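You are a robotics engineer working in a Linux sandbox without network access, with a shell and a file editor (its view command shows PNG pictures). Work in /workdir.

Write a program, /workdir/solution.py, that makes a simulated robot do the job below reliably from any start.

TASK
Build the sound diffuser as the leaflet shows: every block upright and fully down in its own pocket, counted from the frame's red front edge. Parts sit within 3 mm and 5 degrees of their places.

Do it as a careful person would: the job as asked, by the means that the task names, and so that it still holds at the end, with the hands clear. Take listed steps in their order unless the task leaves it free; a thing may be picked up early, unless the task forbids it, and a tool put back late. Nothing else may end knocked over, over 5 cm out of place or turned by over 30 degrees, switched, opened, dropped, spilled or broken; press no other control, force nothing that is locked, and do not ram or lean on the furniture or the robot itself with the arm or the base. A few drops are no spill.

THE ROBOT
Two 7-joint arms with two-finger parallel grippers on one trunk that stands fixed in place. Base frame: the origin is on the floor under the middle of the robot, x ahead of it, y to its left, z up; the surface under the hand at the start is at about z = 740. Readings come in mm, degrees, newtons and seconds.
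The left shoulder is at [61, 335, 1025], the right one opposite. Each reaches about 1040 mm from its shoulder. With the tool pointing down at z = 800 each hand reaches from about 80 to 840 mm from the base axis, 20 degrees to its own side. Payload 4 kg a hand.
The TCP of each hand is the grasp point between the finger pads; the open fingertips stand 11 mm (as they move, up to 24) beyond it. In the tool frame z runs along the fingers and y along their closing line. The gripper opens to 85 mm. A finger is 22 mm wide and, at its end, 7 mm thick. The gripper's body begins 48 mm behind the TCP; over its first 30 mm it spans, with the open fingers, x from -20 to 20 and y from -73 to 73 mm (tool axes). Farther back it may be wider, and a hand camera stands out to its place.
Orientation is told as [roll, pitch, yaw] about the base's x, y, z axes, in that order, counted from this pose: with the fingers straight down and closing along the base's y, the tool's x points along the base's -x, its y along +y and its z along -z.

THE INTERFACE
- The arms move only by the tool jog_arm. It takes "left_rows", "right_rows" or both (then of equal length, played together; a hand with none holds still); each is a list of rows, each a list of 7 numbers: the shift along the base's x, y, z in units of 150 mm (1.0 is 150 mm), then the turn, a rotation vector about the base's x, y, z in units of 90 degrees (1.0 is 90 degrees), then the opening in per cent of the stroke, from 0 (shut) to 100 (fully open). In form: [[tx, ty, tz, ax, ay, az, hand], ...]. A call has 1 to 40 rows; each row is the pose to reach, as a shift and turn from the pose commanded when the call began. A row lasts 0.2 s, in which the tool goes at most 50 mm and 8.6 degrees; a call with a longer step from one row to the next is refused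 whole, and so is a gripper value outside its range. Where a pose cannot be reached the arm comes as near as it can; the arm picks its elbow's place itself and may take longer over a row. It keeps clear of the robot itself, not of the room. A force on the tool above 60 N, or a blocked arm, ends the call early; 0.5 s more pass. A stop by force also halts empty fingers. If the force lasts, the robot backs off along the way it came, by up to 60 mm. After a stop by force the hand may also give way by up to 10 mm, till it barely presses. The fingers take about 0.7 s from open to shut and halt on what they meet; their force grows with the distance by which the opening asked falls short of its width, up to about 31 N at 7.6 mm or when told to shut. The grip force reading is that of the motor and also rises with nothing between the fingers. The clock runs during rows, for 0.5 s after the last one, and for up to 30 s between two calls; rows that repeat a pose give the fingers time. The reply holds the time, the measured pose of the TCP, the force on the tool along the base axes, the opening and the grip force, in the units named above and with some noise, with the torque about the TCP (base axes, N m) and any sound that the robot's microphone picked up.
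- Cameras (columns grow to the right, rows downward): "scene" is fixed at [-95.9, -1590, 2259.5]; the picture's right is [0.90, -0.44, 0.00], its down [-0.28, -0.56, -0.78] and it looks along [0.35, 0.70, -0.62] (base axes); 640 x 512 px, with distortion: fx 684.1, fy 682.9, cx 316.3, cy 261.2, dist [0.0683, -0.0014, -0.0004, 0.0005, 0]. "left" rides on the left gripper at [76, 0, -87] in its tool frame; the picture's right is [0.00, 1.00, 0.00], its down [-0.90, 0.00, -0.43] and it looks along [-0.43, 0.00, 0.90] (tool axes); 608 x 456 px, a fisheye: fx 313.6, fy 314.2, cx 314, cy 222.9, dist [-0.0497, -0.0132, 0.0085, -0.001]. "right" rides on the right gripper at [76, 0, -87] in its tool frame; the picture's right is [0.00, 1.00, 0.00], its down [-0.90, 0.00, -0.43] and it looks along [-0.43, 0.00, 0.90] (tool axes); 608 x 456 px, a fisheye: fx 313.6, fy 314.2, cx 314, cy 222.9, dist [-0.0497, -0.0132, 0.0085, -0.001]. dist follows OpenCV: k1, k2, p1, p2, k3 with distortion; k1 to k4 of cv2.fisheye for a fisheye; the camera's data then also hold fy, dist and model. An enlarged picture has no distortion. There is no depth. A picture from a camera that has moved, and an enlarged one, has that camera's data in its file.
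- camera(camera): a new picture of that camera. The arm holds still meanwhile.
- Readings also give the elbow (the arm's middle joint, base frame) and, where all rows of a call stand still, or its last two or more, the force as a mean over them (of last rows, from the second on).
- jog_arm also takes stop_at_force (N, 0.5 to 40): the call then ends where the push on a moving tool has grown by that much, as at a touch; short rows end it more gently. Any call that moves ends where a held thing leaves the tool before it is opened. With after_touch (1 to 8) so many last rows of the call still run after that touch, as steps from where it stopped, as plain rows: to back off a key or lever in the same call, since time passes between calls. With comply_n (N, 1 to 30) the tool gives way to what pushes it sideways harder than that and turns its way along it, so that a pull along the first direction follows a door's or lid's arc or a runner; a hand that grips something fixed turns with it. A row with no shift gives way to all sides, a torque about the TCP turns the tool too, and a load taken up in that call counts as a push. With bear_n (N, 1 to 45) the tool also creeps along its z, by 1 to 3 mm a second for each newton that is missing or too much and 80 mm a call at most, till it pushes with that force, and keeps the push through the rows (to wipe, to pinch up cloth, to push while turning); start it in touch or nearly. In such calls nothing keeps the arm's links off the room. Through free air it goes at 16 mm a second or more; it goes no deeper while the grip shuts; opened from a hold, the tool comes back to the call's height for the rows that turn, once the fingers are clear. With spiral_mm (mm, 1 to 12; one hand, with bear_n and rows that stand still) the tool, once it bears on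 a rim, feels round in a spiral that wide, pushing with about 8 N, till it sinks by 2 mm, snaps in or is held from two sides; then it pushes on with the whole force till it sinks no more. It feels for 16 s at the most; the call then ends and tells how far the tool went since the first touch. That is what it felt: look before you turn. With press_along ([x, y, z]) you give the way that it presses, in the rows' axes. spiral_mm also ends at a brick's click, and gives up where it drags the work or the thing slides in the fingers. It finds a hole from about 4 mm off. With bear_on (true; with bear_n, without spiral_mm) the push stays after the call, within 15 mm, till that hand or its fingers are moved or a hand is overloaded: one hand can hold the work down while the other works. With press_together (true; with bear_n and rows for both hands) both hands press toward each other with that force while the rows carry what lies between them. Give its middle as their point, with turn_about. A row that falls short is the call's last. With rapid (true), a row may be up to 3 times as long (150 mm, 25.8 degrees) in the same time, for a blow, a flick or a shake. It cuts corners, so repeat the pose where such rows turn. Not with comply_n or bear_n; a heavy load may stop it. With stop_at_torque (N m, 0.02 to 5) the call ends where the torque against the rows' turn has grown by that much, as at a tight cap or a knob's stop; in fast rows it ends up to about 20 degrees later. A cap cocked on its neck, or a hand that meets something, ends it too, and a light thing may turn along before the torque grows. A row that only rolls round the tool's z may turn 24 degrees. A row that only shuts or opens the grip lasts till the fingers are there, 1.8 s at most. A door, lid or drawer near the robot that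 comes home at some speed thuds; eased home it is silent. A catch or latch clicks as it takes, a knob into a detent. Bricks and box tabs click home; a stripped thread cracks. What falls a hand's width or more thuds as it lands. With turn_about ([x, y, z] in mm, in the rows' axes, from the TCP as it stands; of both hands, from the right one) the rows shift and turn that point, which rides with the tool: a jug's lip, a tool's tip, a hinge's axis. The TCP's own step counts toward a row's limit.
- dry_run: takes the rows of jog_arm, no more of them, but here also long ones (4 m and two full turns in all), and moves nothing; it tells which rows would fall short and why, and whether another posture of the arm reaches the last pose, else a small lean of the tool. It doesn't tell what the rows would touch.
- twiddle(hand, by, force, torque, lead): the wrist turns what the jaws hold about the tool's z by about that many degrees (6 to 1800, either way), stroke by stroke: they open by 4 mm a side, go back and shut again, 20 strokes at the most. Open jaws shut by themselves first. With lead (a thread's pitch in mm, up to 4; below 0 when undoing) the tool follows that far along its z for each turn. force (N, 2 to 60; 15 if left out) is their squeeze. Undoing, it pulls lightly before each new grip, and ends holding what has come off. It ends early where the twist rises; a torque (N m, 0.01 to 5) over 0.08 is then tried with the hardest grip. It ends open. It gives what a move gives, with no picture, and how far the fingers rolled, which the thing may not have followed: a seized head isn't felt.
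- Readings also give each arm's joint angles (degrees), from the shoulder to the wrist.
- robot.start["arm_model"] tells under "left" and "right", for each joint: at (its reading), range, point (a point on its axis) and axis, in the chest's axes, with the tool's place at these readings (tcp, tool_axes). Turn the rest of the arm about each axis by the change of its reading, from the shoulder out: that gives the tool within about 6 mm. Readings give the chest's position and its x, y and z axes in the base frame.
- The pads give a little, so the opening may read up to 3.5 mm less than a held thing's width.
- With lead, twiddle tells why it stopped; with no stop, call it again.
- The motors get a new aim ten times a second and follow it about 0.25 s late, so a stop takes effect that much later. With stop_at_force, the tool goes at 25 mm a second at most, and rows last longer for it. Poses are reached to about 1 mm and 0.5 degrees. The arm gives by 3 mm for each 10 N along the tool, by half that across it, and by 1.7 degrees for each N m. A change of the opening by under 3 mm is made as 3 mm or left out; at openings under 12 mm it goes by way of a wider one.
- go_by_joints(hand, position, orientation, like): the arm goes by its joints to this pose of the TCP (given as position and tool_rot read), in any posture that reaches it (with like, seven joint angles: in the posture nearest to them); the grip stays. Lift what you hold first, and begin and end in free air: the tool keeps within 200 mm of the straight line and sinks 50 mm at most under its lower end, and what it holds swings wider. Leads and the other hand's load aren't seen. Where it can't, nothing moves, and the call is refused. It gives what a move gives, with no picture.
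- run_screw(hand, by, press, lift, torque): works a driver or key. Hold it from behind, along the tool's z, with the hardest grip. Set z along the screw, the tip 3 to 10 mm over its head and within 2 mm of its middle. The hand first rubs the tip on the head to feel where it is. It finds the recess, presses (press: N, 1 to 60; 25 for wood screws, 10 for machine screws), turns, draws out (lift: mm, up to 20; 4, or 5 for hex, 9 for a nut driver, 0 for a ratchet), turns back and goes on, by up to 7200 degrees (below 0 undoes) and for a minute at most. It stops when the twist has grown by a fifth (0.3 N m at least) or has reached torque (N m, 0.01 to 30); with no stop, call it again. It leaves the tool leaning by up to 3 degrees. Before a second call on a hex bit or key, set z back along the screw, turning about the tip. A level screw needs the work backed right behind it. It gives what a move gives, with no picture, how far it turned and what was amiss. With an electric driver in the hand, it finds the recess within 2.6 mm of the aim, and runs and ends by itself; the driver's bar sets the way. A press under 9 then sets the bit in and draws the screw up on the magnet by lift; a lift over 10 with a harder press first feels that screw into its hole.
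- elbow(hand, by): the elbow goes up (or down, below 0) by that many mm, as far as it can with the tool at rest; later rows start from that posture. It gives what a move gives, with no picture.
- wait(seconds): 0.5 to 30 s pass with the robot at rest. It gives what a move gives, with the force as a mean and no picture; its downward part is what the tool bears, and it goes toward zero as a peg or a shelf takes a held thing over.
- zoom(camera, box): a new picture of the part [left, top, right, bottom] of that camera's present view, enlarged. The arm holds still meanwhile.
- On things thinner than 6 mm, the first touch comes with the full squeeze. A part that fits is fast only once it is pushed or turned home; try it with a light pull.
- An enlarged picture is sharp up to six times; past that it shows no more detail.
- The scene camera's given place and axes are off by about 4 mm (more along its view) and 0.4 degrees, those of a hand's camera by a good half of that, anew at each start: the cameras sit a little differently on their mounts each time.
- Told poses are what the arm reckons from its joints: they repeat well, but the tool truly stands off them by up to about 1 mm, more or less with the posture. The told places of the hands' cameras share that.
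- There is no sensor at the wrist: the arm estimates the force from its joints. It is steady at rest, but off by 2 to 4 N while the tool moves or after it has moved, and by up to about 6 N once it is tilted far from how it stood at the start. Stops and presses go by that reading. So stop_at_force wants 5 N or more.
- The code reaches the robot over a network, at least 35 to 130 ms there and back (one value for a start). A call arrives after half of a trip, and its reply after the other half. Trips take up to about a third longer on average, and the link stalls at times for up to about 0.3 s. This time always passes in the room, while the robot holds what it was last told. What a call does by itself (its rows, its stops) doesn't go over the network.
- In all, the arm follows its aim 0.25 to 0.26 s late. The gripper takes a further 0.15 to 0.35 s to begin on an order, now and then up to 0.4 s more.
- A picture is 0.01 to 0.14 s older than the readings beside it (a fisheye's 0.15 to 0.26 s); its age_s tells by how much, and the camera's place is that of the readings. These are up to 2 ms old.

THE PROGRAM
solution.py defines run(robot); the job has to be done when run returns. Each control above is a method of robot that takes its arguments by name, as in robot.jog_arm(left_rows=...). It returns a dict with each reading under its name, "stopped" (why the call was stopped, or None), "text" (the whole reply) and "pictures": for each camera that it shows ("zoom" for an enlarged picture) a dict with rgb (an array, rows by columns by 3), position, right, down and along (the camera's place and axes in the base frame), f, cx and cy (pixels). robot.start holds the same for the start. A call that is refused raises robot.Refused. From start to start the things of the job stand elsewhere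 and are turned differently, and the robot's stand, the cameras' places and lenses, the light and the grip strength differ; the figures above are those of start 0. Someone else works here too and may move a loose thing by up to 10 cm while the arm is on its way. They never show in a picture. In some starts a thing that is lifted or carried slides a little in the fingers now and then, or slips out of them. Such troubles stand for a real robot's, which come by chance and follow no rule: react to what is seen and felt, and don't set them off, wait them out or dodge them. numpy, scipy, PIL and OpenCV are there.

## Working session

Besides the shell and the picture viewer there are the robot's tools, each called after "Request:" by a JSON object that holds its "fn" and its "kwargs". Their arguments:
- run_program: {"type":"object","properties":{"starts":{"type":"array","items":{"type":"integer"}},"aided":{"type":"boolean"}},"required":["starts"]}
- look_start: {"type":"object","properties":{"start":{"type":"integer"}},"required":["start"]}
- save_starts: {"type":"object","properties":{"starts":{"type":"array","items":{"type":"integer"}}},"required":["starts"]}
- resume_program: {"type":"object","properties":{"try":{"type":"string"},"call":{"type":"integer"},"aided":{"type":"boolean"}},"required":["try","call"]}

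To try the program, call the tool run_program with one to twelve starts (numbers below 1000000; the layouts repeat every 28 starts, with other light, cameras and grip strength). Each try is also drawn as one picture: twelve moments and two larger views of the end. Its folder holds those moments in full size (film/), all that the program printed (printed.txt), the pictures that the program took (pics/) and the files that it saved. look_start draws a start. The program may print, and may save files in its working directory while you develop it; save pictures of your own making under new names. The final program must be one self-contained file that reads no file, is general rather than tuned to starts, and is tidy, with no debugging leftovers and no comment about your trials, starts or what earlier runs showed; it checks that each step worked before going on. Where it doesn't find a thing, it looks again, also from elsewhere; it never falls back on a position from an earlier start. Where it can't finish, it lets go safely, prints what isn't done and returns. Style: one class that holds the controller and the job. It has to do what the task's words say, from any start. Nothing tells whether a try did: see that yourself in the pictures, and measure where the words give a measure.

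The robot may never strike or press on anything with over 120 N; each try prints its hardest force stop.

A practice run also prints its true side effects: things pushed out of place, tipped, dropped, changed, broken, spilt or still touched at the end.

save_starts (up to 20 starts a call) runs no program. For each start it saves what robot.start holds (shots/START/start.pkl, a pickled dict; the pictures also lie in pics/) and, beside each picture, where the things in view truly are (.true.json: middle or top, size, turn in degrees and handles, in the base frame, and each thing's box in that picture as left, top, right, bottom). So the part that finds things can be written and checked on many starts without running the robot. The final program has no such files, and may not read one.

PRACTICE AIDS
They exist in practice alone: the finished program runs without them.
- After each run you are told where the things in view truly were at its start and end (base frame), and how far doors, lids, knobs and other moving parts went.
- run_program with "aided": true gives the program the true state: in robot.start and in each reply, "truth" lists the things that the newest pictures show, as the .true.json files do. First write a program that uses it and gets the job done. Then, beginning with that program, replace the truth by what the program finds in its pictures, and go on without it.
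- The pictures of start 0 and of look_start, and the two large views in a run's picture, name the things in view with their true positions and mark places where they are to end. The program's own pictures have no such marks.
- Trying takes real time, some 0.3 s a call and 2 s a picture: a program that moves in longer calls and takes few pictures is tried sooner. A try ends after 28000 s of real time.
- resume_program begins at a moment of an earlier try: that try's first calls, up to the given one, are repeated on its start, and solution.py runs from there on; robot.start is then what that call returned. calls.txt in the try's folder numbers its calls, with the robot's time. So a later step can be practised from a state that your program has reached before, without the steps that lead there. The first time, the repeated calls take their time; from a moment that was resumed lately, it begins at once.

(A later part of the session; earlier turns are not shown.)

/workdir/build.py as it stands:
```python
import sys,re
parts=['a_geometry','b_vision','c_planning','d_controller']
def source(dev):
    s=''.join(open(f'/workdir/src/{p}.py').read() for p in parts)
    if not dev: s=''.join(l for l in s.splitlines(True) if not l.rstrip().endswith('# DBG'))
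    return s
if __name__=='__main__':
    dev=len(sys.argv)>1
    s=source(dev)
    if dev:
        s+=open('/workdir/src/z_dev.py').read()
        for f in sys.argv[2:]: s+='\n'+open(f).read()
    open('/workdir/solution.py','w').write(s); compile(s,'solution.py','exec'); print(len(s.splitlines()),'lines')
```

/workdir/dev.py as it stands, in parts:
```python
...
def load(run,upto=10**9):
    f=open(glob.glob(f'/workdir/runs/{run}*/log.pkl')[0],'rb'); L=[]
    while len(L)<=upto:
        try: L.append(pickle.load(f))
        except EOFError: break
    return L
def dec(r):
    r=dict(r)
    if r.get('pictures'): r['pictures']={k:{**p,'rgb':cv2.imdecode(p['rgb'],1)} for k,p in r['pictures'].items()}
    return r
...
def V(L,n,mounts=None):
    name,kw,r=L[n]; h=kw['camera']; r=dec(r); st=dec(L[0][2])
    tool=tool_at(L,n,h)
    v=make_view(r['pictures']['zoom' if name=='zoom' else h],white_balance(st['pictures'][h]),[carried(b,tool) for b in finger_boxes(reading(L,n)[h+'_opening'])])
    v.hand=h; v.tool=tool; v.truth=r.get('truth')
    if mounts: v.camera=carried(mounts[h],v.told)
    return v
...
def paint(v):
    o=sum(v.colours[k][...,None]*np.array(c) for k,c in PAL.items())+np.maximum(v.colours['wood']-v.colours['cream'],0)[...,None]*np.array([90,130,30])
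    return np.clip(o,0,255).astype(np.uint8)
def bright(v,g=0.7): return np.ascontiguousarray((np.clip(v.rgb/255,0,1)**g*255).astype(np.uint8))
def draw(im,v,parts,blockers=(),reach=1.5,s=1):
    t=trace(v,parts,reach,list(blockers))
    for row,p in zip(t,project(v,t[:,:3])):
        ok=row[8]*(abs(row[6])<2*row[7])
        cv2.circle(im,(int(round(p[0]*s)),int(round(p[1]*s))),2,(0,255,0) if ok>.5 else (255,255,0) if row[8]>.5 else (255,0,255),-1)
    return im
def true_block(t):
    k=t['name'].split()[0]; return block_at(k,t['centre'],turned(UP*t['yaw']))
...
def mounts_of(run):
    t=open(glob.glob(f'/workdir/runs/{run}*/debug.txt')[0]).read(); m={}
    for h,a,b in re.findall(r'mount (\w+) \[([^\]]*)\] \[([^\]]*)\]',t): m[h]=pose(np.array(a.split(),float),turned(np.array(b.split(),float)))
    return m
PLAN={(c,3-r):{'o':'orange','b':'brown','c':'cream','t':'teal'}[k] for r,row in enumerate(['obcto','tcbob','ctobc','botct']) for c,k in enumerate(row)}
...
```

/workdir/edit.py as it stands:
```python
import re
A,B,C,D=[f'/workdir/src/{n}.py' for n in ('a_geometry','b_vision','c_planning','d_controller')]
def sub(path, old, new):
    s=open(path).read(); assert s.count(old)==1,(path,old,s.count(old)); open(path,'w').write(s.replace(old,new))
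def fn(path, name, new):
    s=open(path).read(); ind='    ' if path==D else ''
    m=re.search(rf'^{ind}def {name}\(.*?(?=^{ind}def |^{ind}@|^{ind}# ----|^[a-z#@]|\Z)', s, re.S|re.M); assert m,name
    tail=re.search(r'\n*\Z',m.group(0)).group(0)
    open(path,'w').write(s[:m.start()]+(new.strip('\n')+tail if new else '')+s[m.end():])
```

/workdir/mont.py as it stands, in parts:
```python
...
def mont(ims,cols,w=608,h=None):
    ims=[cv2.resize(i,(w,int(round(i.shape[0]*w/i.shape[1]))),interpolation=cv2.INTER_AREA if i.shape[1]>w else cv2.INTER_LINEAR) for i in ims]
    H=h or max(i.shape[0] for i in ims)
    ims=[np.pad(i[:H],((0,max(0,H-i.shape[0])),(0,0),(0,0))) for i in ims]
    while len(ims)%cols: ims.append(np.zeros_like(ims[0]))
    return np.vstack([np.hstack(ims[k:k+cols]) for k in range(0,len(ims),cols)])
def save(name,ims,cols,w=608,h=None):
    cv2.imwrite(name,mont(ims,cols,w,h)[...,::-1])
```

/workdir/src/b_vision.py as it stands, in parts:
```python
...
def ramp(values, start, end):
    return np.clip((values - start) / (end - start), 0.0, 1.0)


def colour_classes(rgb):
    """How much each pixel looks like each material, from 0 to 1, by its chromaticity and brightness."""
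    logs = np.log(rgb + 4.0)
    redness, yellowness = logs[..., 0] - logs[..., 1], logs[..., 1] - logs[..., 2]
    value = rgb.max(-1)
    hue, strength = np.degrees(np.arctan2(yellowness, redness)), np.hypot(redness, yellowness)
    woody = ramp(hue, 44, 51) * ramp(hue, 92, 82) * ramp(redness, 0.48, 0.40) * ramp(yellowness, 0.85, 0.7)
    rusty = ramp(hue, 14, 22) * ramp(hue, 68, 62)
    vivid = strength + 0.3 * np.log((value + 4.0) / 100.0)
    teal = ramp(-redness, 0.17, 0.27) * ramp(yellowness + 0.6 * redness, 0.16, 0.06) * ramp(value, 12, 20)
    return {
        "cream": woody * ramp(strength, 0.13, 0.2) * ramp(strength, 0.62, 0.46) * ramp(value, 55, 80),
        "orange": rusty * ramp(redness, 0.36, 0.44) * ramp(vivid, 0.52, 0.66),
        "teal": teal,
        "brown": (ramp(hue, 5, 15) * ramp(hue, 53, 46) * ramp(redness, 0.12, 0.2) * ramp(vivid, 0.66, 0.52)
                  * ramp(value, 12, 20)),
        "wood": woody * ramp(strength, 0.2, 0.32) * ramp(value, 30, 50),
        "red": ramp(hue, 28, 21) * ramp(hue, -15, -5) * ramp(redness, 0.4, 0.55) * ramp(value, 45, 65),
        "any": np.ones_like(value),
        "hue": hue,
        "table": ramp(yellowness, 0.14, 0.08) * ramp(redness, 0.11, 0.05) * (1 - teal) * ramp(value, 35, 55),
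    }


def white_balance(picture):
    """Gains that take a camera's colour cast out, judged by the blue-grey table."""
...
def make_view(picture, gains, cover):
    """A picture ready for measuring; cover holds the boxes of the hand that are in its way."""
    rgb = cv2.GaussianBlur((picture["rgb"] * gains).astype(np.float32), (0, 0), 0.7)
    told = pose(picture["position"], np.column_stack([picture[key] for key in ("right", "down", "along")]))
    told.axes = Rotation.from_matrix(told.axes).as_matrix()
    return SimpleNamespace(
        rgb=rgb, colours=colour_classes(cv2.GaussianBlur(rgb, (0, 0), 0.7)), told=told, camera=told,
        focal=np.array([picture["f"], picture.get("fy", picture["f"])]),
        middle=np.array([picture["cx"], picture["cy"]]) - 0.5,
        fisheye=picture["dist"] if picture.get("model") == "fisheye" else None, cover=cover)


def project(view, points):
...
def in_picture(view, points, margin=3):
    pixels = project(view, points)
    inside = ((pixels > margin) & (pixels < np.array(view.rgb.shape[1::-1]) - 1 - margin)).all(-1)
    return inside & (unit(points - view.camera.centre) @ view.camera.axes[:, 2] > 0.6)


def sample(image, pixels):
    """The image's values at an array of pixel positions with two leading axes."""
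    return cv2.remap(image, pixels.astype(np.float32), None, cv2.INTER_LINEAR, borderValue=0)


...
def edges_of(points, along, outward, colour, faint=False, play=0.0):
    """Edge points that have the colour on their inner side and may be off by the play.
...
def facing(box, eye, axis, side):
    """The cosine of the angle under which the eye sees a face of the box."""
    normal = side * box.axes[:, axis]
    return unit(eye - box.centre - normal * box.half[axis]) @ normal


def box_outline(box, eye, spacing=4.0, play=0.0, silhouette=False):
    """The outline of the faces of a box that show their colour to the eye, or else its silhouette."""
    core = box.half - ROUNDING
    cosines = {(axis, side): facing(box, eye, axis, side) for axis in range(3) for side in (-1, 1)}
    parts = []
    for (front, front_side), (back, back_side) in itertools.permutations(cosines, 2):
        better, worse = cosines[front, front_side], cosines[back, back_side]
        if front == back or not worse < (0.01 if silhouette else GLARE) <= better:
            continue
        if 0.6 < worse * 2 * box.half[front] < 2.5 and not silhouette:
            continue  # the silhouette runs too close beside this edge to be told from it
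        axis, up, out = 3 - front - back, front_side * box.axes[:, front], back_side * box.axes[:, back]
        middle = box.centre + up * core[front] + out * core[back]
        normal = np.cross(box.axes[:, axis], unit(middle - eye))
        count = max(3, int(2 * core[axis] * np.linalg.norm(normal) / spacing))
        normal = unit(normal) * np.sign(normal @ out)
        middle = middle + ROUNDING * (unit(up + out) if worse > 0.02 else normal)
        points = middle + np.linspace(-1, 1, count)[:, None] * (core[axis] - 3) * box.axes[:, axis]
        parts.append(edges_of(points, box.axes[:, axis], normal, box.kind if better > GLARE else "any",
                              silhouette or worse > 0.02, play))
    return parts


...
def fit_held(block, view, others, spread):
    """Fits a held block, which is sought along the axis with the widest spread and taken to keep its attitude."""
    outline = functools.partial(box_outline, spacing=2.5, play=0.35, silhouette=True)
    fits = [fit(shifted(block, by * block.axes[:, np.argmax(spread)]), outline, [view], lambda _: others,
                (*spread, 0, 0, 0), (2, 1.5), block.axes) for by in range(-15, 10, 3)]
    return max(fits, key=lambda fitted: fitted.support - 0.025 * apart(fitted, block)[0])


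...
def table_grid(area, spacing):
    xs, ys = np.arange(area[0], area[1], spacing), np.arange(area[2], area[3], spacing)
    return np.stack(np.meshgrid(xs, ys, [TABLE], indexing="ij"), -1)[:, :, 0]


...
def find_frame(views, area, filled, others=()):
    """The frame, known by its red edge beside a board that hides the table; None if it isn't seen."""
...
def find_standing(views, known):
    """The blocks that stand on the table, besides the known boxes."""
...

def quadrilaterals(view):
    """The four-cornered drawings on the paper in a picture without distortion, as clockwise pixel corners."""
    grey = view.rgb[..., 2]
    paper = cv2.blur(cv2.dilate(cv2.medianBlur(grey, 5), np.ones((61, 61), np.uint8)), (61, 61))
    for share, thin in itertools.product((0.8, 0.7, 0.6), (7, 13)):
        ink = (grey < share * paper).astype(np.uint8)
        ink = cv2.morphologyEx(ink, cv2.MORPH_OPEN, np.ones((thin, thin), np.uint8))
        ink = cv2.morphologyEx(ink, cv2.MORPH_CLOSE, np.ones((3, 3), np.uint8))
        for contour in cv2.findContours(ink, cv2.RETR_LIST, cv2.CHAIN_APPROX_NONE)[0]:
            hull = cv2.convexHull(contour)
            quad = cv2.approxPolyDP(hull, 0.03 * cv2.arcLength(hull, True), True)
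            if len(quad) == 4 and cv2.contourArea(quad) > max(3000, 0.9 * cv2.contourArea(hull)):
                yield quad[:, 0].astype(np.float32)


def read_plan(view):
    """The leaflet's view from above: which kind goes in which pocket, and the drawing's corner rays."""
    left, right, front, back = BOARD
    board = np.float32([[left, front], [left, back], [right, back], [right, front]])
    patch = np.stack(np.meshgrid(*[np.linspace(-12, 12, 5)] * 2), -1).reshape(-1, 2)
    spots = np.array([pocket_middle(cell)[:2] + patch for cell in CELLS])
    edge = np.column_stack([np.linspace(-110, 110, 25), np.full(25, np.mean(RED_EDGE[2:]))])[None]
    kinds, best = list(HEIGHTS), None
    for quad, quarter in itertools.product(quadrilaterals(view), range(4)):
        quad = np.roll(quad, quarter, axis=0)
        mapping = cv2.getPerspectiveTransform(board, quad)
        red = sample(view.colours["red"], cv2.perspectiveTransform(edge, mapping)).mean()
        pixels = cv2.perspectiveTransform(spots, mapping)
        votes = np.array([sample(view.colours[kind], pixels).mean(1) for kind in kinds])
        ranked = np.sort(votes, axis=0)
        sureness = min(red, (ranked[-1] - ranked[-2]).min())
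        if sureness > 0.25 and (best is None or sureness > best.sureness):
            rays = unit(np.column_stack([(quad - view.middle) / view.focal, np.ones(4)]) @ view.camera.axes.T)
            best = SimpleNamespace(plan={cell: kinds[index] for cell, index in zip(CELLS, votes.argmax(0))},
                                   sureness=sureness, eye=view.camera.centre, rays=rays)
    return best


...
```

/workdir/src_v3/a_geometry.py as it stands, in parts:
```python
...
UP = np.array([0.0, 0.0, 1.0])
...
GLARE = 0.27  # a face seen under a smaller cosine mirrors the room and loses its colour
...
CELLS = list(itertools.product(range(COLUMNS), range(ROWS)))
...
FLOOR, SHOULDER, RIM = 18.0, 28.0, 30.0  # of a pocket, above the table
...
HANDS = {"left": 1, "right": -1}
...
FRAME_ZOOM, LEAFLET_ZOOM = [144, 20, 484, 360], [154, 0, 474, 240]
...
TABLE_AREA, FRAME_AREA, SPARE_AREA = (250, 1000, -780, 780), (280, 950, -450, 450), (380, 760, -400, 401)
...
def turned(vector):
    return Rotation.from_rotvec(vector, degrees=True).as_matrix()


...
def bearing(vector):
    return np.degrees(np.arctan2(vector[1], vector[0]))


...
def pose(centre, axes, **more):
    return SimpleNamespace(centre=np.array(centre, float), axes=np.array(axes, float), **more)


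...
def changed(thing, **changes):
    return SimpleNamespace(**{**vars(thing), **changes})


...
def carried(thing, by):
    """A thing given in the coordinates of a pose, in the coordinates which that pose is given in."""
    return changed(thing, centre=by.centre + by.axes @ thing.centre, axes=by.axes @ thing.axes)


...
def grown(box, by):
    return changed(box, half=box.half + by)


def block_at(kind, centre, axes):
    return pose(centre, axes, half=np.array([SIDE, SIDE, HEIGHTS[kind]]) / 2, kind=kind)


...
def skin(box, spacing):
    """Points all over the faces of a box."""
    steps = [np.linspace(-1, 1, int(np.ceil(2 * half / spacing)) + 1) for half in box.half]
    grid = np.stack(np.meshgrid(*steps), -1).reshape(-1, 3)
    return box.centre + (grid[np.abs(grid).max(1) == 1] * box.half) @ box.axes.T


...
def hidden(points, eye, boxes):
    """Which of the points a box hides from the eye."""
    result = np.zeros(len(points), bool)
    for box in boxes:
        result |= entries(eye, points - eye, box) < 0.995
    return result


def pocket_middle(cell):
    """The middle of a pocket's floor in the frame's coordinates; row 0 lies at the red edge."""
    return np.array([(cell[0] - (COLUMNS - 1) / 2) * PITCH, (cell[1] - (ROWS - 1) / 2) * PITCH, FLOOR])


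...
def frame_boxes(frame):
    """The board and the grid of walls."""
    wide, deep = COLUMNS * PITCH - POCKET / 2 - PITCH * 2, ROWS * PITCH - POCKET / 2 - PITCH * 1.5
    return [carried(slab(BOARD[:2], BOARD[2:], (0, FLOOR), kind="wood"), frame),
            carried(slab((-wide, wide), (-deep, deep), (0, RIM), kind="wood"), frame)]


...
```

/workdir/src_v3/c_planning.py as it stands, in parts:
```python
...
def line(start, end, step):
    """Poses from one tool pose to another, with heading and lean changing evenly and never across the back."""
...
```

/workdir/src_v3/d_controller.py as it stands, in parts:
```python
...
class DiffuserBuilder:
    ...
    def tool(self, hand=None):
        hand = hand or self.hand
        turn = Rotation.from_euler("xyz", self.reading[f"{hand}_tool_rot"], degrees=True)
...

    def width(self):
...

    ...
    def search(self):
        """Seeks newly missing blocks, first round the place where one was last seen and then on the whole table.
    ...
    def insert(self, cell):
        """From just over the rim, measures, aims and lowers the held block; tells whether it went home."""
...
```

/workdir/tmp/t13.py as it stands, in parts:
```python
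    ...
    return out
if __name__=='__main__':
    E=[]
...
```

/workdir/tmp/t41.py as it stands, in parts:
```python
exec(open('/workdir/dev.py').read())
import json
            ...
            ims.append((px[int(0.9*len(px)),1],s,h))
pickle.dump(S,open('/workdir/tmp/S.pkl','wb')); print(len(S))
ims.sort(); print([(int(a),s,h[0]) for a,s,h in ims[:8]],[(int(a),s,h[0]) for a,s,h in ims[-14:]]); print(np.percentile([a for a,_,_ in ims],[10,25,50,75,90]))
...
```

View /workdir/tmp/a.png

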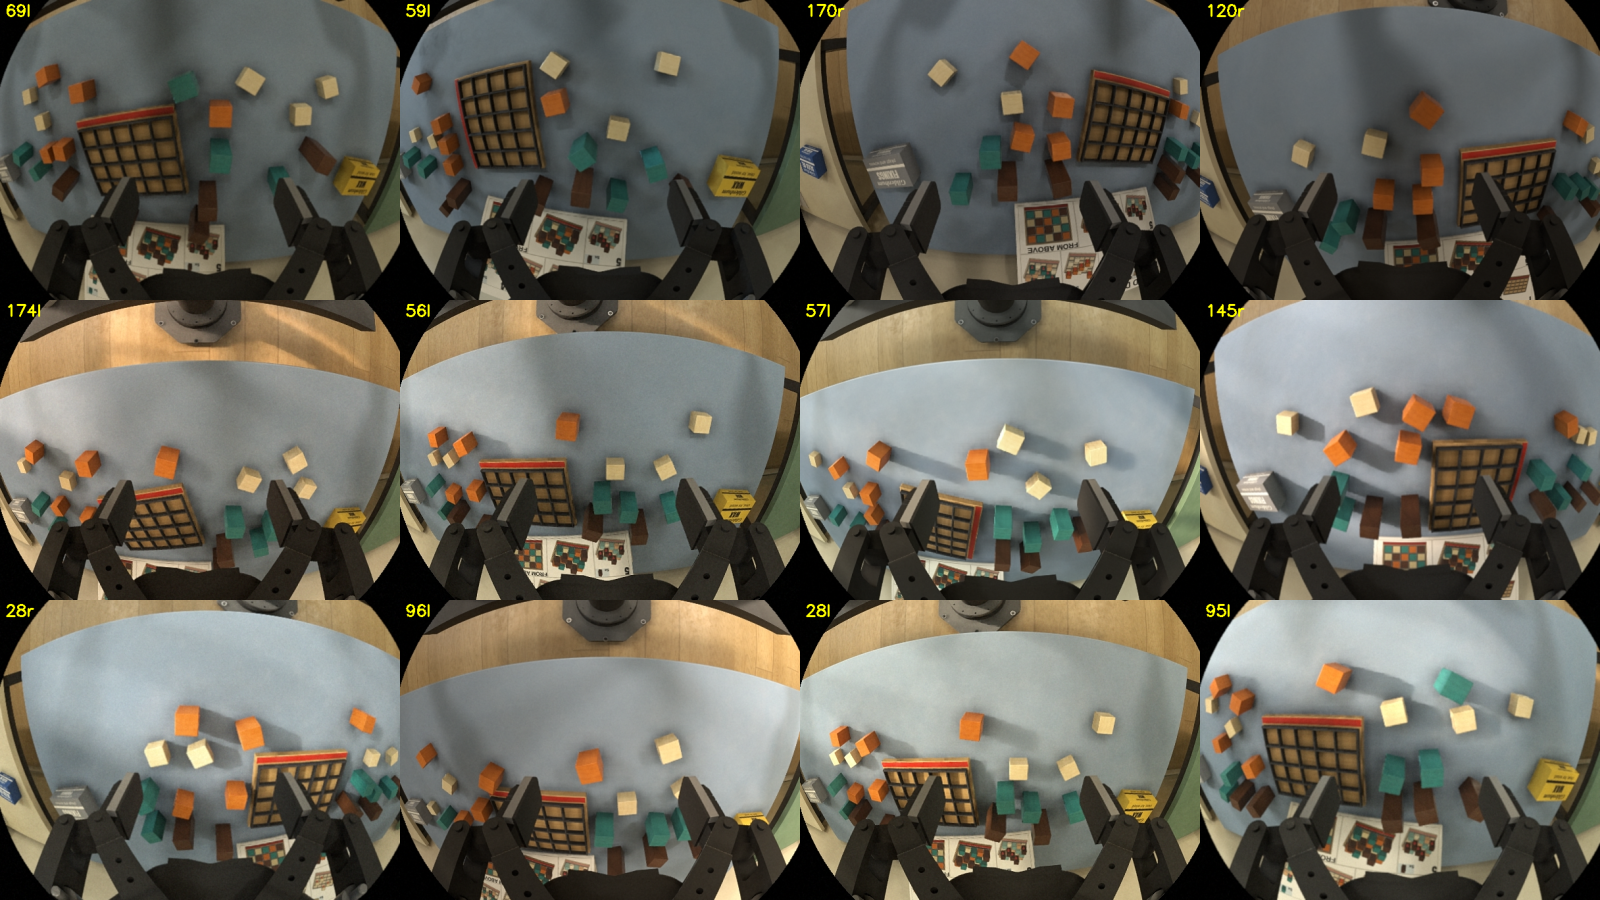

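```bash
cd /workdir && cat > tmp/t42.py <<'EOF'
exec(open('/workdir/dev.py').read())
from multiprocessing import Pool
def one(d):
    run=os.path.basename(d); S=[]
    L=load(run+'/../'+run if False else run+'_'*0,400) if False else None
    f=open(d+'/log.pkl','rb'); L=[]
    while len(L)<600:
        try: L.append(pickle.load(f))
        except EOFError: break
    t=open(d+'/debug.txt').read(); M={}
    for h,a,b in re.findall(r'mount (\w+) \[([^\]]*)\] \[([^\]]*)\]',t): M[h]=pose(np.array(a.split(),float),turned(np.array(b.split(),float)))
    st=dec(L[0][2]); G={h:white_balance(st['pictures'][h]) for h in HANDS}
    cams=[n for n,l in enumerate(L) if l[0]=='camera']
    views=[V(L,n,M) for n in cams[:8]]
    frame=find_frame(views,FRAME_AREA,{})
    browns=[b for b in find_standing(views,frame_boxes(frame)) if b.kind=='brown']
    first=int(re.search(r'\[(\d+)\]  look',t).group(1)) if '  look' in t else 1000
    m=re.search(r'\n(\[\d+\])*\d+ brown',t); upto=max(map(int,re.findall(r'\[(\d+)\]',t[:m.start()]))) if m else 10000
    for n in cams:
        if n>upto: break
        v=V(L,n,M); raw=cv2.GaussianBlur(dec(L[n][2])['pictures'][v.hand]['rgb'].astype(np.float32),(0,0),0.7)
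        T=v.truth if isinstance(v.truth,list) else v.truth['things']
        blocks=[true_block(x) for x in T if 'block' in x['name'] and 'brown' not in x['name'] and abs(x.get('tilt',0))<1]+browns
        def add(kind,P,rest,top,c,need=.6):
            ok=in_picture(v,P,10)&~hidden(P,v.camera.centre,rest)
            if ok.mean()<need or np.linalg.norm(P.mean(0)-v.camera.centre)>480: return
            px=sample(raw,project(v,P[ok])[None])[0]
            S.append(dict(kind=kind,top=top,cos=c,rgb=np.median(px,0),sd=px.std(0).max(),gains=G[v.hand],tag=(run,n),px=project(v,P[ok]).mean(0)))
        cov=[grown(c,6) for c in v.cover]; fb=frame_boxes(frame)
        for b in blocks:
            rest=[grown(o,4) for o in blocks if o is not b]+cov+fb
            for axis,side in itertools.product(range(3),(-1,1)):
                c=facing(b,v.camera.centre,axis,side)
                if c<0.3: continue
                half=np.where(np.arange(3)==axis,0,np.maximum(b.half-9,0))
                add(b.kind,skin(pose(b.centre+side*b.half[axis]*b.axes[:,axis],b.axes,half=half),5),rest,axis==2,c)
        rest=[grown(o,6) for o in blocks]+cov
        for cell in CELLS[::3]:
            if v.camera.centre[2]-760>1.6*np.linalg.norm((carried(pose(pocket_middle(cell),np.eye(3)),frame).centre-v.camera.centre)[:2]):
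                add('wood',skin(carried(pose(pocket_middle(cell),np.eye(3),half=np.array([8,8,0.])),frame),4),rest,True,1)
        for x in (-80,0,80): add('red',skin(carried(pose([x,-106,FLOOR],np.eye(3),half=np.array([15,1.5,0.])),frame),3),rest+[grown(fb[1],3)],True,1)
        for p in table_grid((380,800,-450,451),90).reshape(-1,3):
            add('table',skin(pose(p,np.eye(3),half=np.array([6,6,0.])),4),rest+[grown(o,6) for o in fb],True,1,1)
    return S
dirs=[d for d in glob.glob('/workdir/runs/01[23]_*')]
with Pool(4) as p: R=sum(p.map(one,dirs),[])
pickle.dump(R,open('/workdir/tmp/R.pkl','wb')); print(len(R),Counter(r['kind'] for r in R))
EOF
nproc; time python3 tmp/t42.py 2>&1 | tail -5
cat > tmp/t43.py <<'EOF'
exec(open('/workdir/dev.py').read())
R=[r for r in pickle.load(open('/workdir/tmp/R.pkl','rb'))+pickle.load(open('/workdir/tmp/S.pkl','rb')) if r['sd']<9]
COL={'cream':(255,255,150),'orange':(255,120,0),'teal':(0,220,200),'brown':(200,80,255),'red':(255,0,0),'table':(80,110,255),'wood':(90,200,30)}
def plot(fx,fy,xr,yr,title,W=520):
    im=np.zeros((W,W,3),np.uint8)
    for t in np.linspace(0,1,6):
        cv2.line(im,(int(t*(W-1)),0),(int(t*(W-1)),W),(50,50,50)); cv2.line(im,(0,int(t*(W-1))),(W,int(t*(W-1))),(50,50,50))
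        cv2.putText(im,f'{xr[0]+t*(xr[1]-xr[0]):.3g}',(int(t*(W-35)),W-4),0,.4,(200,200,200)); cv2.putText(im,f'{yr[0]+t*(yr[1]-yr[0]):.3g}',(0,int((1-t)*(W-25))+10),0,.4,(200,200,200))
    for r,x,y in zip(R,fx,fy):
        cv2.circle(im,(int((x-xr[0])/(xr[1]-xr[0])*W),int(W-(y-yr[0])/(yr[1]-yr[0])*W)),1,COL[r['kind']],-1)
    cv2.putText(im,title,(60,14),0,.5,(255,255,255)); return im
raw=np.array([r['rgb'] for r in R]); gains=np.array([r['gains'] for r in R]); kinds=np.array([r['kind'] for r in R])
if __name__=='__main__':
    rgb=raw*gains; lg=np.log(rgb+4); re_,ye=lg[:,0]-lg[:,1],lg[:,1]-lg[:,2]; val=raw.max(1)
    T=[plot(re_,ye,(-1,1.5),(-.25,1.0),'redness/yellowness'),plot(val,re_,(0,260),(-.25,1.25),'value/redness'),plot(val,ye,(0,260),(-.25,1.0),'value/yellowness'),
       plot(raw[:,0],raw[:,1],(0,260),(0,260),'R/G raw'),plot(raw[:,1],raw[:,2],(0,260),(0,260),'G/B raw'),plot(val,np.degrees(np.arctan2(ye,re_)),(0,260),(-10,115),'value/hue')]
    mont.save('/workdir/tmp/a.png',T,3,520)
EOF
python3 tmp/t43.py
```

```text
2
22110 Counter({'table': 6739, 'cream': 3682, 'brown': 3301, 'orange': 3284, 'teal': 3160, 'wood': 1057, 'red': 887})
real	2m57.956s
user	5m22.889s
sys	0m2.175s
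```

View /workdir/tmp/a.png

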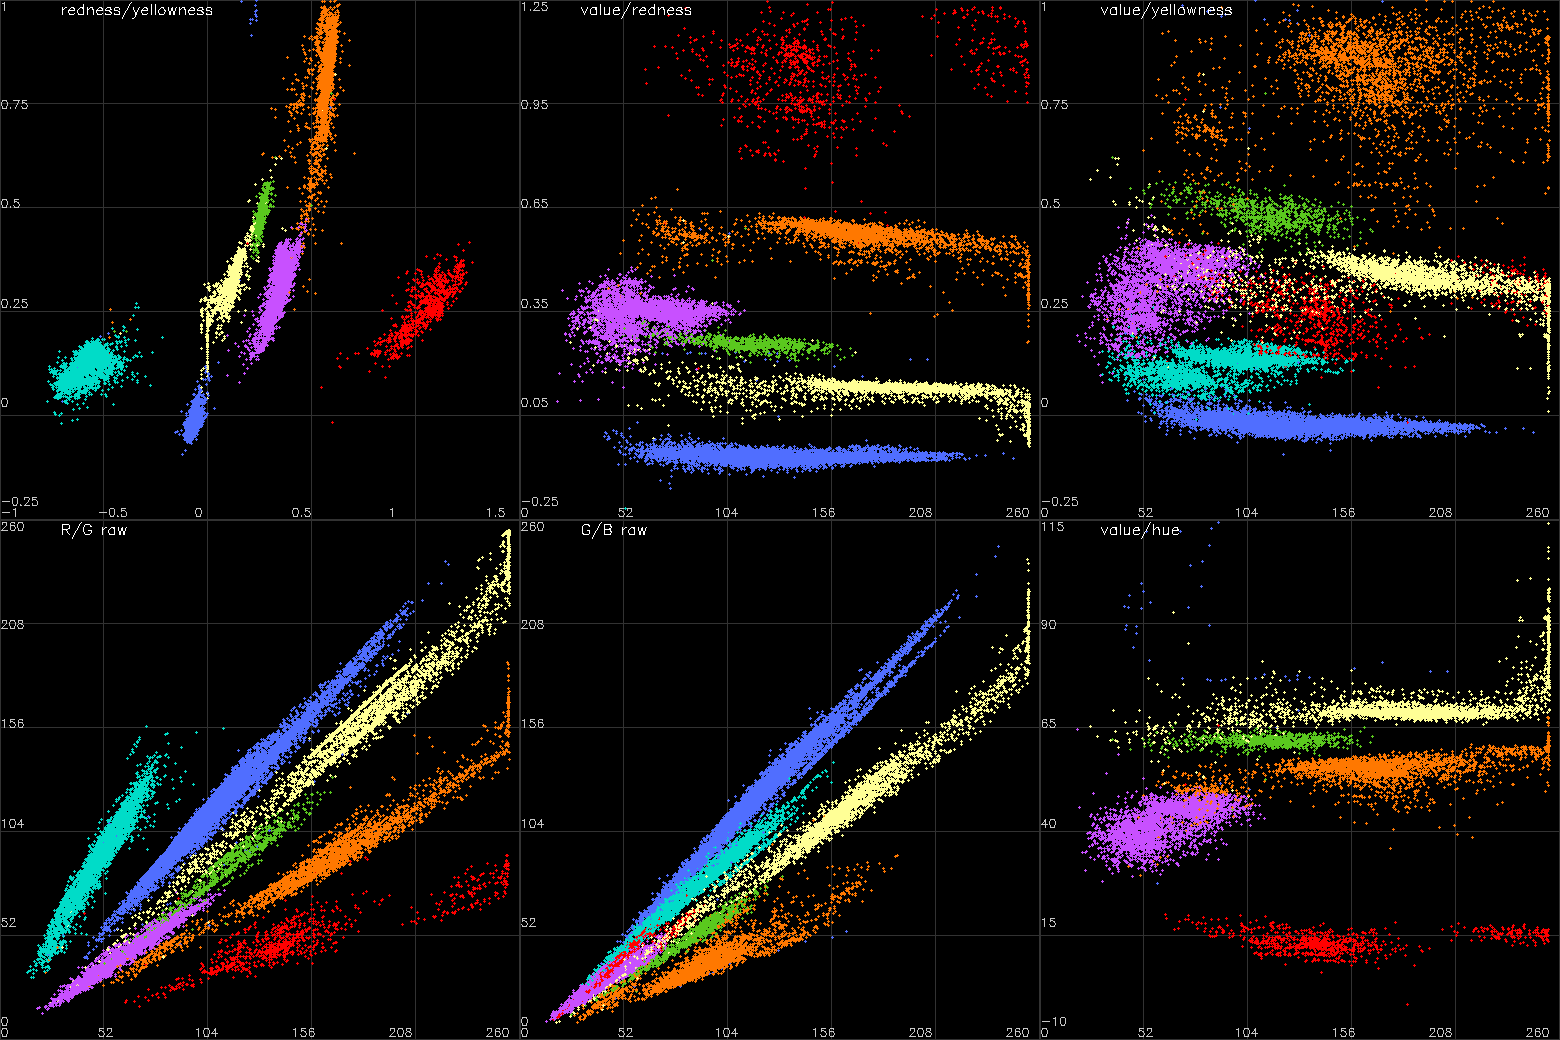

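```bash
cd /workdir && cat > tmp/t44.py <<'EOF'
exec(open('/workdir/dev.py').read())
run='013_start13'; L=load(run,200); M=mounts_of(run); v=changed(V(L,198,M),cover=[])
T=v.truth if isinstance(v.truth,list) else v.truth['things']
b=min((true_block(t) for t in T if 'orange' in t['name']),key=lambda b:np.linalg.norm(b.centre-[480,136,768]))
print(b.centre,v.tool.centre)
b=fit_held(b,v,[],(3,1,0)); print(b.centre,b.support)
im=draw(bright(v),v,box_outline(b,v.camera.centre,2.5,.35,True))
for ax in range(3):
    for s in (-1,1): print(ax,s,round(facing(b,v.camera.centre,ax,s),2),end='; ')
mont.save('/workdir/tmp/a.png',[im,paint(v)],2,600)
EOF
python3 tmp/t44.py; grep -h "  grip" runs/01[23]_*/debug.txt | awk '{print $(NF-1)}' | sort -n | awk '{a[NR]=$1} END{for(i=0;i<=20;i++) printf "%s ", a[int(1+i*(NR-1)/20)]; print NR}'
```

```text
[480. 136. 768.] [479.2 135.7 801.7]
[480.93 136.22 768.  ] 0.29444351805272473
0 -1 -0.14; 0 1 -0.13; 1 -1 -0.54; 1 1 0.32; 2 -1 -0.93; 2 1 0.85; 0.22 0.38 0.68 0.71 0.73 0.75 0.76 0.78 0.79 0.81 0.83 0.85 0.87 0.89 0.91 0.92 0.94 0.96 0.97 0.98 1.0 345
```

View /workdir/tmp/a.png

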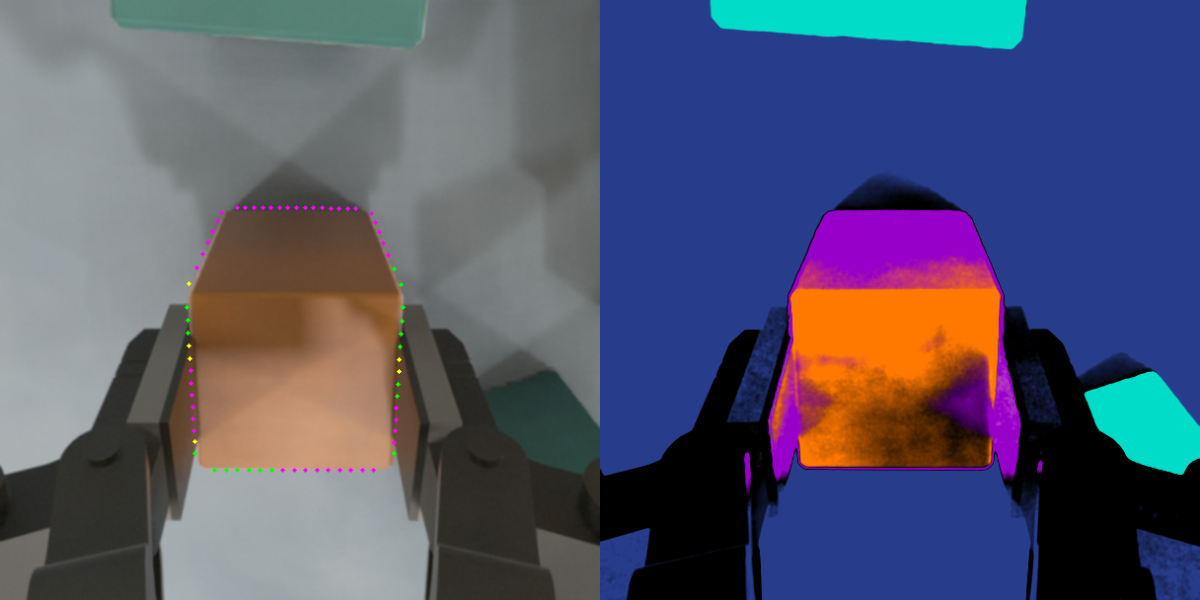

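```bash
cd /workdir && cat > tmp/t45.py <<'EOF'
exec(open('/workdir/dev.py').read())
from multiprocessing import Pool
def one(d):
    run=os.path.basename(d); S=[]; G=[]
    f=open(d+'/log.pkl','rb'); L=[]
    while True:
        try: L.append(pickle.load(f))
        except EOFError: break
    t=open(d+'/debug.txt').read(); M={}
    for h,a,b in re.findall(r'mount (\w+) \[([^\]]*)\] \[([^\]]*)\]',t): M[h]=pose(np.array(a.split(),float),turned(np.array(b.split(),float)))
    st=dec(L[0][2]); gains={h:white_balance(st['pictures'][h]) for h in HANDS}
    for kind,c,dl,n,dg,sup in re.findall(r'\d+ (\w+) \[([^\]]*)\] -> \(.*\n(?:straight.*\n)?\[\d+\]  look \[([^\]]*)\].*\n  width.*\n\[(\d+)\]  grip \[([^\]]*)\] (\S+)',t):
        n=int(n); v=changed(V(L,n,M),cover=[]); raw=cv2.GaussianBlur(dec(L[n][2])['pictures']['zoom']['rgb'].astype(np.float32),(0,0),1)
        b=block_at(kind,np.array(c.split(),float)+np.array(dl.split(),float),turned(UP*bearing(v.tool.axes[:,0])))
        G.append((run,n,b,v.camera,float(sup)))
        for axis,side in ((0,1),(2,1)):
            cs=facing(b,v.camera.centre,axis,side)
            if cs<GLARE: continue
            half=np.where(np.arange(3)==axis,0,np.maximum(b.half-6,0))
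            P=skin(pose(b.centre+side*b.half[axis]*b.axes[:,axis],b.axes,half=half),12); P=P[in_picture(v,P)]
            if len(P):
                for px in sample(raw,project(v,P)[None])[0]: S.append(dict(kind=kind,top=axis==2,cos=cs,rgb=px,sd=0,gains=gains[v.hand],tag=(run,n)))
    return S,G
dirs=[d for d in glob.glob('/workdir/runs/01[23]_*')]
with Pool(2) as p: O=p.map(one,dirs)
R=sum([o[0] for o in O],[]); pickle.dump(R,open('/workdir/tmp/Z.pkl','wb')); pickle.dump(sum([o[1] for o in O],[]),open('/workdir/tmp/G.pkl','wb')); print(len(R),Counter(r['kind'] for r in R))
EOF
python3 tmp/t45.py 2>&1 | tail -5
cat > tmp/t46.py <<'EOF'
__name__='x'
exec(open('/workdir/tmp/t43.py').read().replace("pickle.load(open('/workdir/tmp/S.pkl','rb'))","pickle.load(open('/workdir/tmp/S.pkl','rb'))+pickle.load(open('/workdir/tmp/Z.pkl','rb'))"))
rgb=raw*gains; lg=np.log(rgb+4); re_,ye=lg[:,0]-lg[:,1],lg[:,1]-lg[:,2]; val=rgb.max(1)
T=[plot(re_,ye,(-.25,.75),(-.25,1.0),'redness/yellowness'),plot(np.log((val+4)/100),re_,(-1.5,1),(-.25,1),'logvalue/redness'),plot(np.log((val+4)/100),np.hypot(re_,ye),(-1.5,1),(0,1.25),'logvalue/strength'),
 plot(re_,ye,(-1,.25),(-.25,1.0),'redness/yellowness'),plot(np.log((val+4)/100),np.degrees(np.arctan2(ye,re_)),(-1.5,1),(-10,115),'logvalue/hue'),plot(re_+.1*np.log((val+4)/100),np.degrees(np.arctan2(ye,re_)),(0,.75),(-10,115),'red+.1lv/hue')]
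mont.save('/workdir/tmp/a.png',T,3,520)
EOF
python3 tmp/t46.py
```

```text
6164 Counter({'orange': 1988, 'cream': 1560, 'teal': 1336, 'brown': 1280})
```

View /workdir/tmp/a.png

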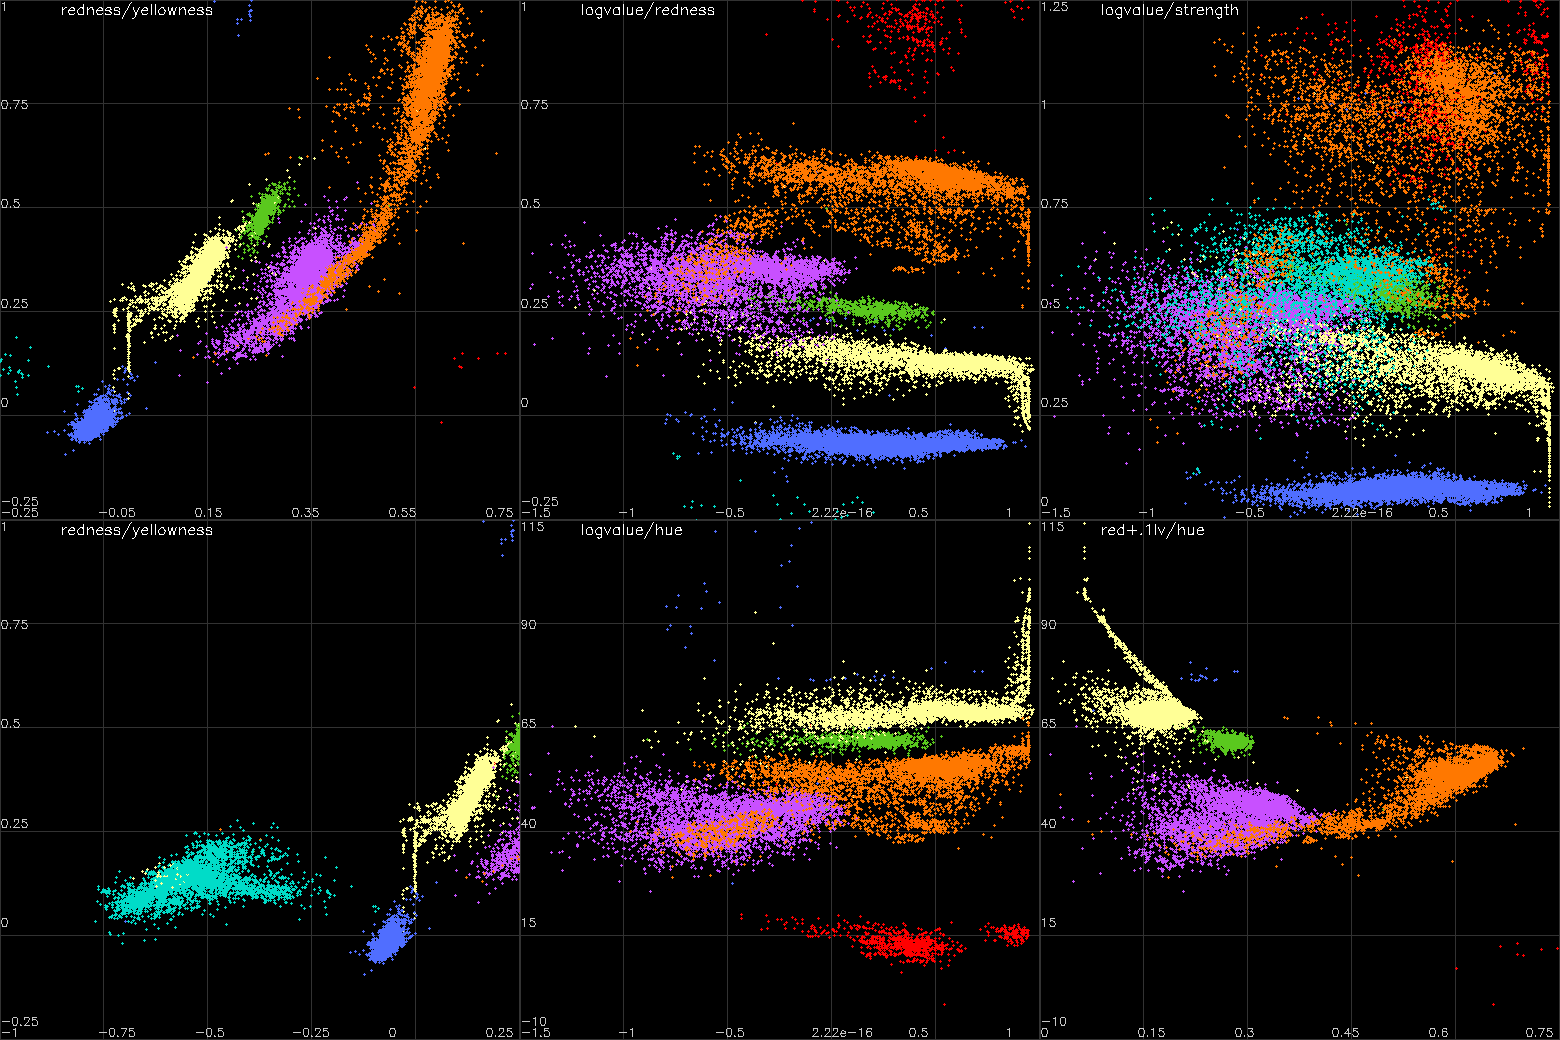

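```bash
cd /workdir && cp -r src src_v4 && cat > tmp/e41.py <<'EOF'
import sys; sys.path.insert(0,'/workdir')
from edit import *
fn(B,'colour_classes','''
def balanced(raw, gains):
    """The colours without the camera's cast; red and green that bright light has cut off are restored from blue."""
    red, green, blue = np.moveaxis(raw * gains, -1, 0)
    red_cut, green_cut = np.moveaxis(ramp(raw[..., :2], 244, 252), -1, 0)
    green = np.maximum(green, 1.33 * blue * red_cut * green_cut)
    red = np.maximum(red, green * (1.1 + 0.55 * ramp(green / (blue + 1), 1.45, 1.65)) * red_cut)
    return np.stack([red, green, blue], -1).astype(np.float32)


def colour_classes(rgb):
    """How much each pixel looks like each material, from 0 to 1, by its chromaticity and brightness."""
    logs = np.log(rgb + 4.0)
    redness, yellowness = logs[..., 0] - logs[..., 1], logs[..., 1] - logs[..., 2]
    value = rgb.max(-1)
    hue, strength = np.degrees(np.arctan2(yellowness, redness)), np.hypot(redness, yellowness)
    woody = ramp(hue, 46, 53) * ramp(hue, 92, 82) * ramp(redness, 0.44, 0.36) * ramp(yellowness, 0.85, 0.7)
    glow = redness + 0.12 * np.log((value + 4.0) / 100.0)
    teal = ramp(-redness, 0.17, 0.27) * ramp(yellowness + 0.6 * redness, 0.16, 0.06) * ramp(value, 12, 20)
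    return {
        "cream": woody * ramp(strength, 0.13, 0.2) * ramp(strength, 0.62, 0.46) * ramp(value, 55, 80),
        "orange": ramp(hue, 14, 22) * ramp(hue, 72, 66) * ramp(glow, 0.36, 0.44),
        "teal": teal,
        "brown": (ramp(hue, 5, 15) * ramp(hue, 55, 49) * ramp(redness, 0.12, 0.2) * ramp(glow, 0.46, 0.38)
                  * ramp(value, 12, 20)),
        "wood": woody * ramp(strength, 0.2, 0.32) * ramp(value, 30, 50),
        "red": ramp(hue, 28, 21) * ramp(hue, -15, -5) * ramp(redness, 0.4, 0.55) * ramp(value, 45, 65),
        "table": ramp(yellowness, 0.14, 0.08) * ramp(redness, 0.11, 0.05) * (1 - teal) * ramp(value, 35, 55),
        "any": np.ones_like(value),
        "hue": hue,
        "strength": strength,
    }
''')
sub(B,'''    rgb = cv2.GaussianBlur((picture["rgb"] * gains).astype(np.float32), (0, 0), 0.7)
''','''    rgb = cv2.GaussianBlur(balanced(picture["rgb"], gains), (0, 0), 0.7)
''')
EOF
python3 tmp/e41.py
cat > tmp/t47.py <<'EOF'
exec(open('/workdir/dev.py').read())
old={}; exec(''.join(open(f'/workdir/src_v4/{p}.py').read() for p in ('a_geometry','b_vision')),old)
R=[r for f in 'RSZ' for r in pickle.load(open(f'/workdir/tmp/{f}.pkl','rb')) if r['sd']<9]
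raw=np.array([r['rgb'] for r in R]); gains=np.array([r['gains'] for r in R]); kinds=np.array([r['kind'] for r in R]); cos=np.array([r['cos'] for r in R])
K=['cream','orange','teal','brown','wood','red','table']
for name,C in (('old',old['colour_classes'](raw*gains)),('new',colour_classes(balanced(raw,gains)))):
    print(name,K)
    for k in K:
        m=kinds==k; print(f'{k:7}',np.array([C[j][m].mean() for j in K]),'own<.5 by cos',[round(float((C[k][m&(cos>=a)&(cos<b)]<.5).mean()),3) for a,b in ((.27,.35),(.35,.42),(.42,.5),(.5,.6),(.6,1.1)) if (m&(cos>=a)&(cos<b)).any()],'clipped',round(float(C[k][m&(raw[:,0]>240)].mean()),2) if (m&(raw[:,0]>240)).any() else '')
EOF
python3 tmp/t47.py
```

```text
old ['cream', 'orange', 'teal', 'brown', 'wood', 'red', 'table']
cream   [0.93 0.   0.01 0.   0.92 0.   0.  ] own<.5 by cos [0.194, 0.204, 0.048, 0.056, 0.059] clipped 0.65
orange  [0.   0.87 0.   0.1  0.01 0.   0.  ] own<.5 by cos [0.926, 0.13, 0.045, 0.063, 0.036] clipped 0.83
teal    [0. 0. 1. 0. 0. 0. 0.] own<.5 by cos [0.034, 0.004, 0.0, 0.0, 0.003] clipped 
brown   [0.05 0.   0.   0.9  0.15 0.   0.  ] own<.5 by cos [0.021, 0.004, 0.005, 0.0, 0.089] clipped 
wood    [0.44 0.   0.   0.   0.99 0.   0.  ] own<.5 by cos [0.006] clipped 
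red     [0.   0.09 0.   0.   0.   0.99 0.  ] own<.5 by cos [0.005] clipped 1.0
table   [0.   0.   0.   0.   0.   0.   0.99] own<.5 by cos [0.006] clipped 
new ['cream', 'orange', 'teal', 'brown', 'wood', 'red', 'table']
cream   [0.96 0.   0.01 0.   0.94 0.   0.  ] own<.5 by cos [0.187, 0.204, 0.048, 0.045, 0.021] clipped 0.99
orange  [0.   0.93 0.   0.09 0.   0.   0.  ] own<.5 by cos [0.66, 0.087, 0.0, 0.0, 0.005] clipped 1.0
teal    [0. 0. 1. 0. 0. 0. 0.] own<.5 by cos [0.034, 0.004, 0.0, 0.0, 0.003] clipped 
brown   [0.02 0.01 0.   0.97 0.06 0.   0.  ] own<.5 by cos [0.021, 0.004, 0.005, 0.003, 0.028] clipped 
wood    [0.44 0.   0.   0.   0.99 0.   0.  ] own<.5 by cos [0.006] clipped 
red     [0.   0.09 0.   0.   0.   0.99 0.  ] own<.5 by cos [0.005] clipped 1.0
table   [0.   0.   0.   0.   0.   0.   0.99] own<.5 by cos [0.006] clipped 
```

```bash
cd /workdir && cat > tmp/e42.py <<'EOF'
import sys; sys.path.insert(0,'/workdir')
from edit import *
sub(B,'''        parts.append(edges_of(points, box.axes[:, axis], normal, box.kind if better > GLARE else "any",
                              silhouette or worse > 0.02, play))
''','''        colour = "any" if silhouette and better < GLARE + 0.15 else box.kind
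        parts.append(edges_of(points, box.axes[:, axis], normal, colour, silhouette or worse > 0.02, play))
''')
fn(B,'quadrilaterals','''
def quadrilaterals(view):
    """The four-cornered drawings in a picture without distortion, told from the paper by darkness or by colour."""
    grey = view.rgb[..., 2]
    paper = cv2.blur(cv2.dilate(cv2.medianBlur(grey, 5), np.ones((61, 61), np.uint8)), (61, 61))
    inks = [grey < share * paper for share in (0.8, 0.7, 0.6)]
    inks += [cv2.morphologyEx(np.uint8(view.colours["strength"] > least), cv2.MORPH_CLOSE, np.ones((5, 5)))
             for least in (0.18, 0.24, 0.3)]
    for ink, thin in itertools.product(inks, (7, 13)):
        ink = cv2.morphologyEx(np.uint8(ink), cv2.MORPH_OPEN, np.ones((thin, thin)))
        ink = cv2.morphologyEx(ink, cv2.MORPH_CLOSE, np.ones((3, 3)))
        for contour in cv2.findContours(ink, cv2.RETR_LIST, cv2.CHAIN_APPROX_NONE)[0]:
            hull = cv2.convexHull(contour)
            quad = cv2.approxPolyDP(hull, 0.03 * cv2.arcLength(hull, True), True)
            if len(quad) == 4 and cv2.contourArea(quad) > max(3000, 0.9 * cv2.contourArea(hull)):
                yield quad[:, 0].astype(np.float32)
''')
sub(B,"        if sureness > 0.25 and (best is None or sureness > best.sureness):",
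      "        if sureness > (best.sureness if best else 0.25) and len(set(votes.argmax(0))) == len(kinds):")
EOF
python3 tmp/e42.py
cat > tmp/t48.py <<'EOF'
exec(open('/workdir/dev.py').read())
for d in sorted(glob.glob('/workdir/runs/01[023]_*')):
    run=os.path.basename(d); f=open(d+'/log.pkl','rb'); L=[]
    while len(L)<60:
        try: L.append(pickle.load(f))
        except EOFError: break
    out=[]
    for n,l in enumerate(L):
        if l[0]=='zoom' and l[1]['box']==LEAFLET_ZOOM:
            s=read_plan(V(L,n)); out.append((n,s and (round(float(s.sureness),2),s.plan==PLAN)))
    print(run,out)
EOF
python3 tmp/t48.py
```

```text
010_start1 [(43, None), (45, None)]
010_start4 [(42, None), (44, None), (46, None), (48, None), (50, None)]
010_start5 [(42, None), (44, None)]
010_start6 [(43, None), (45, None)]
012_start10 [(45, None), (47, None)]
012_start5 [(45, None), (47, None)]
012_start6 [(45, None), (47, None)]
012_start7 [(45, None), (47, None)]
012_start8 [(45, None), (47, None)]
012_start9 [(44, None), (46, None)]
013_start1 [(45, None), (47, None)]
013_start11 [(45, None), (47, None)]
013_start12 [(45, None), (47, None), (49, None), (51, None), (53, None), (55, None)]
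013_start13 [(45, None), (47, None), (49, None)]
013_start28 [(45, None), (47, None)]
013_start30 [(44, None), (46, None)]
013_start31 [(45, None), (47, None)]
013_start33 [(45, None), (47, None)]
013_start34 [(45, None), (47, None)]
013_start37 [(44, None), (46, None)]
013_start4 [(44, None), (46, None), (48, None), (50, None), (52, None)]
013_start57 [(45, None), (47, None)]
```

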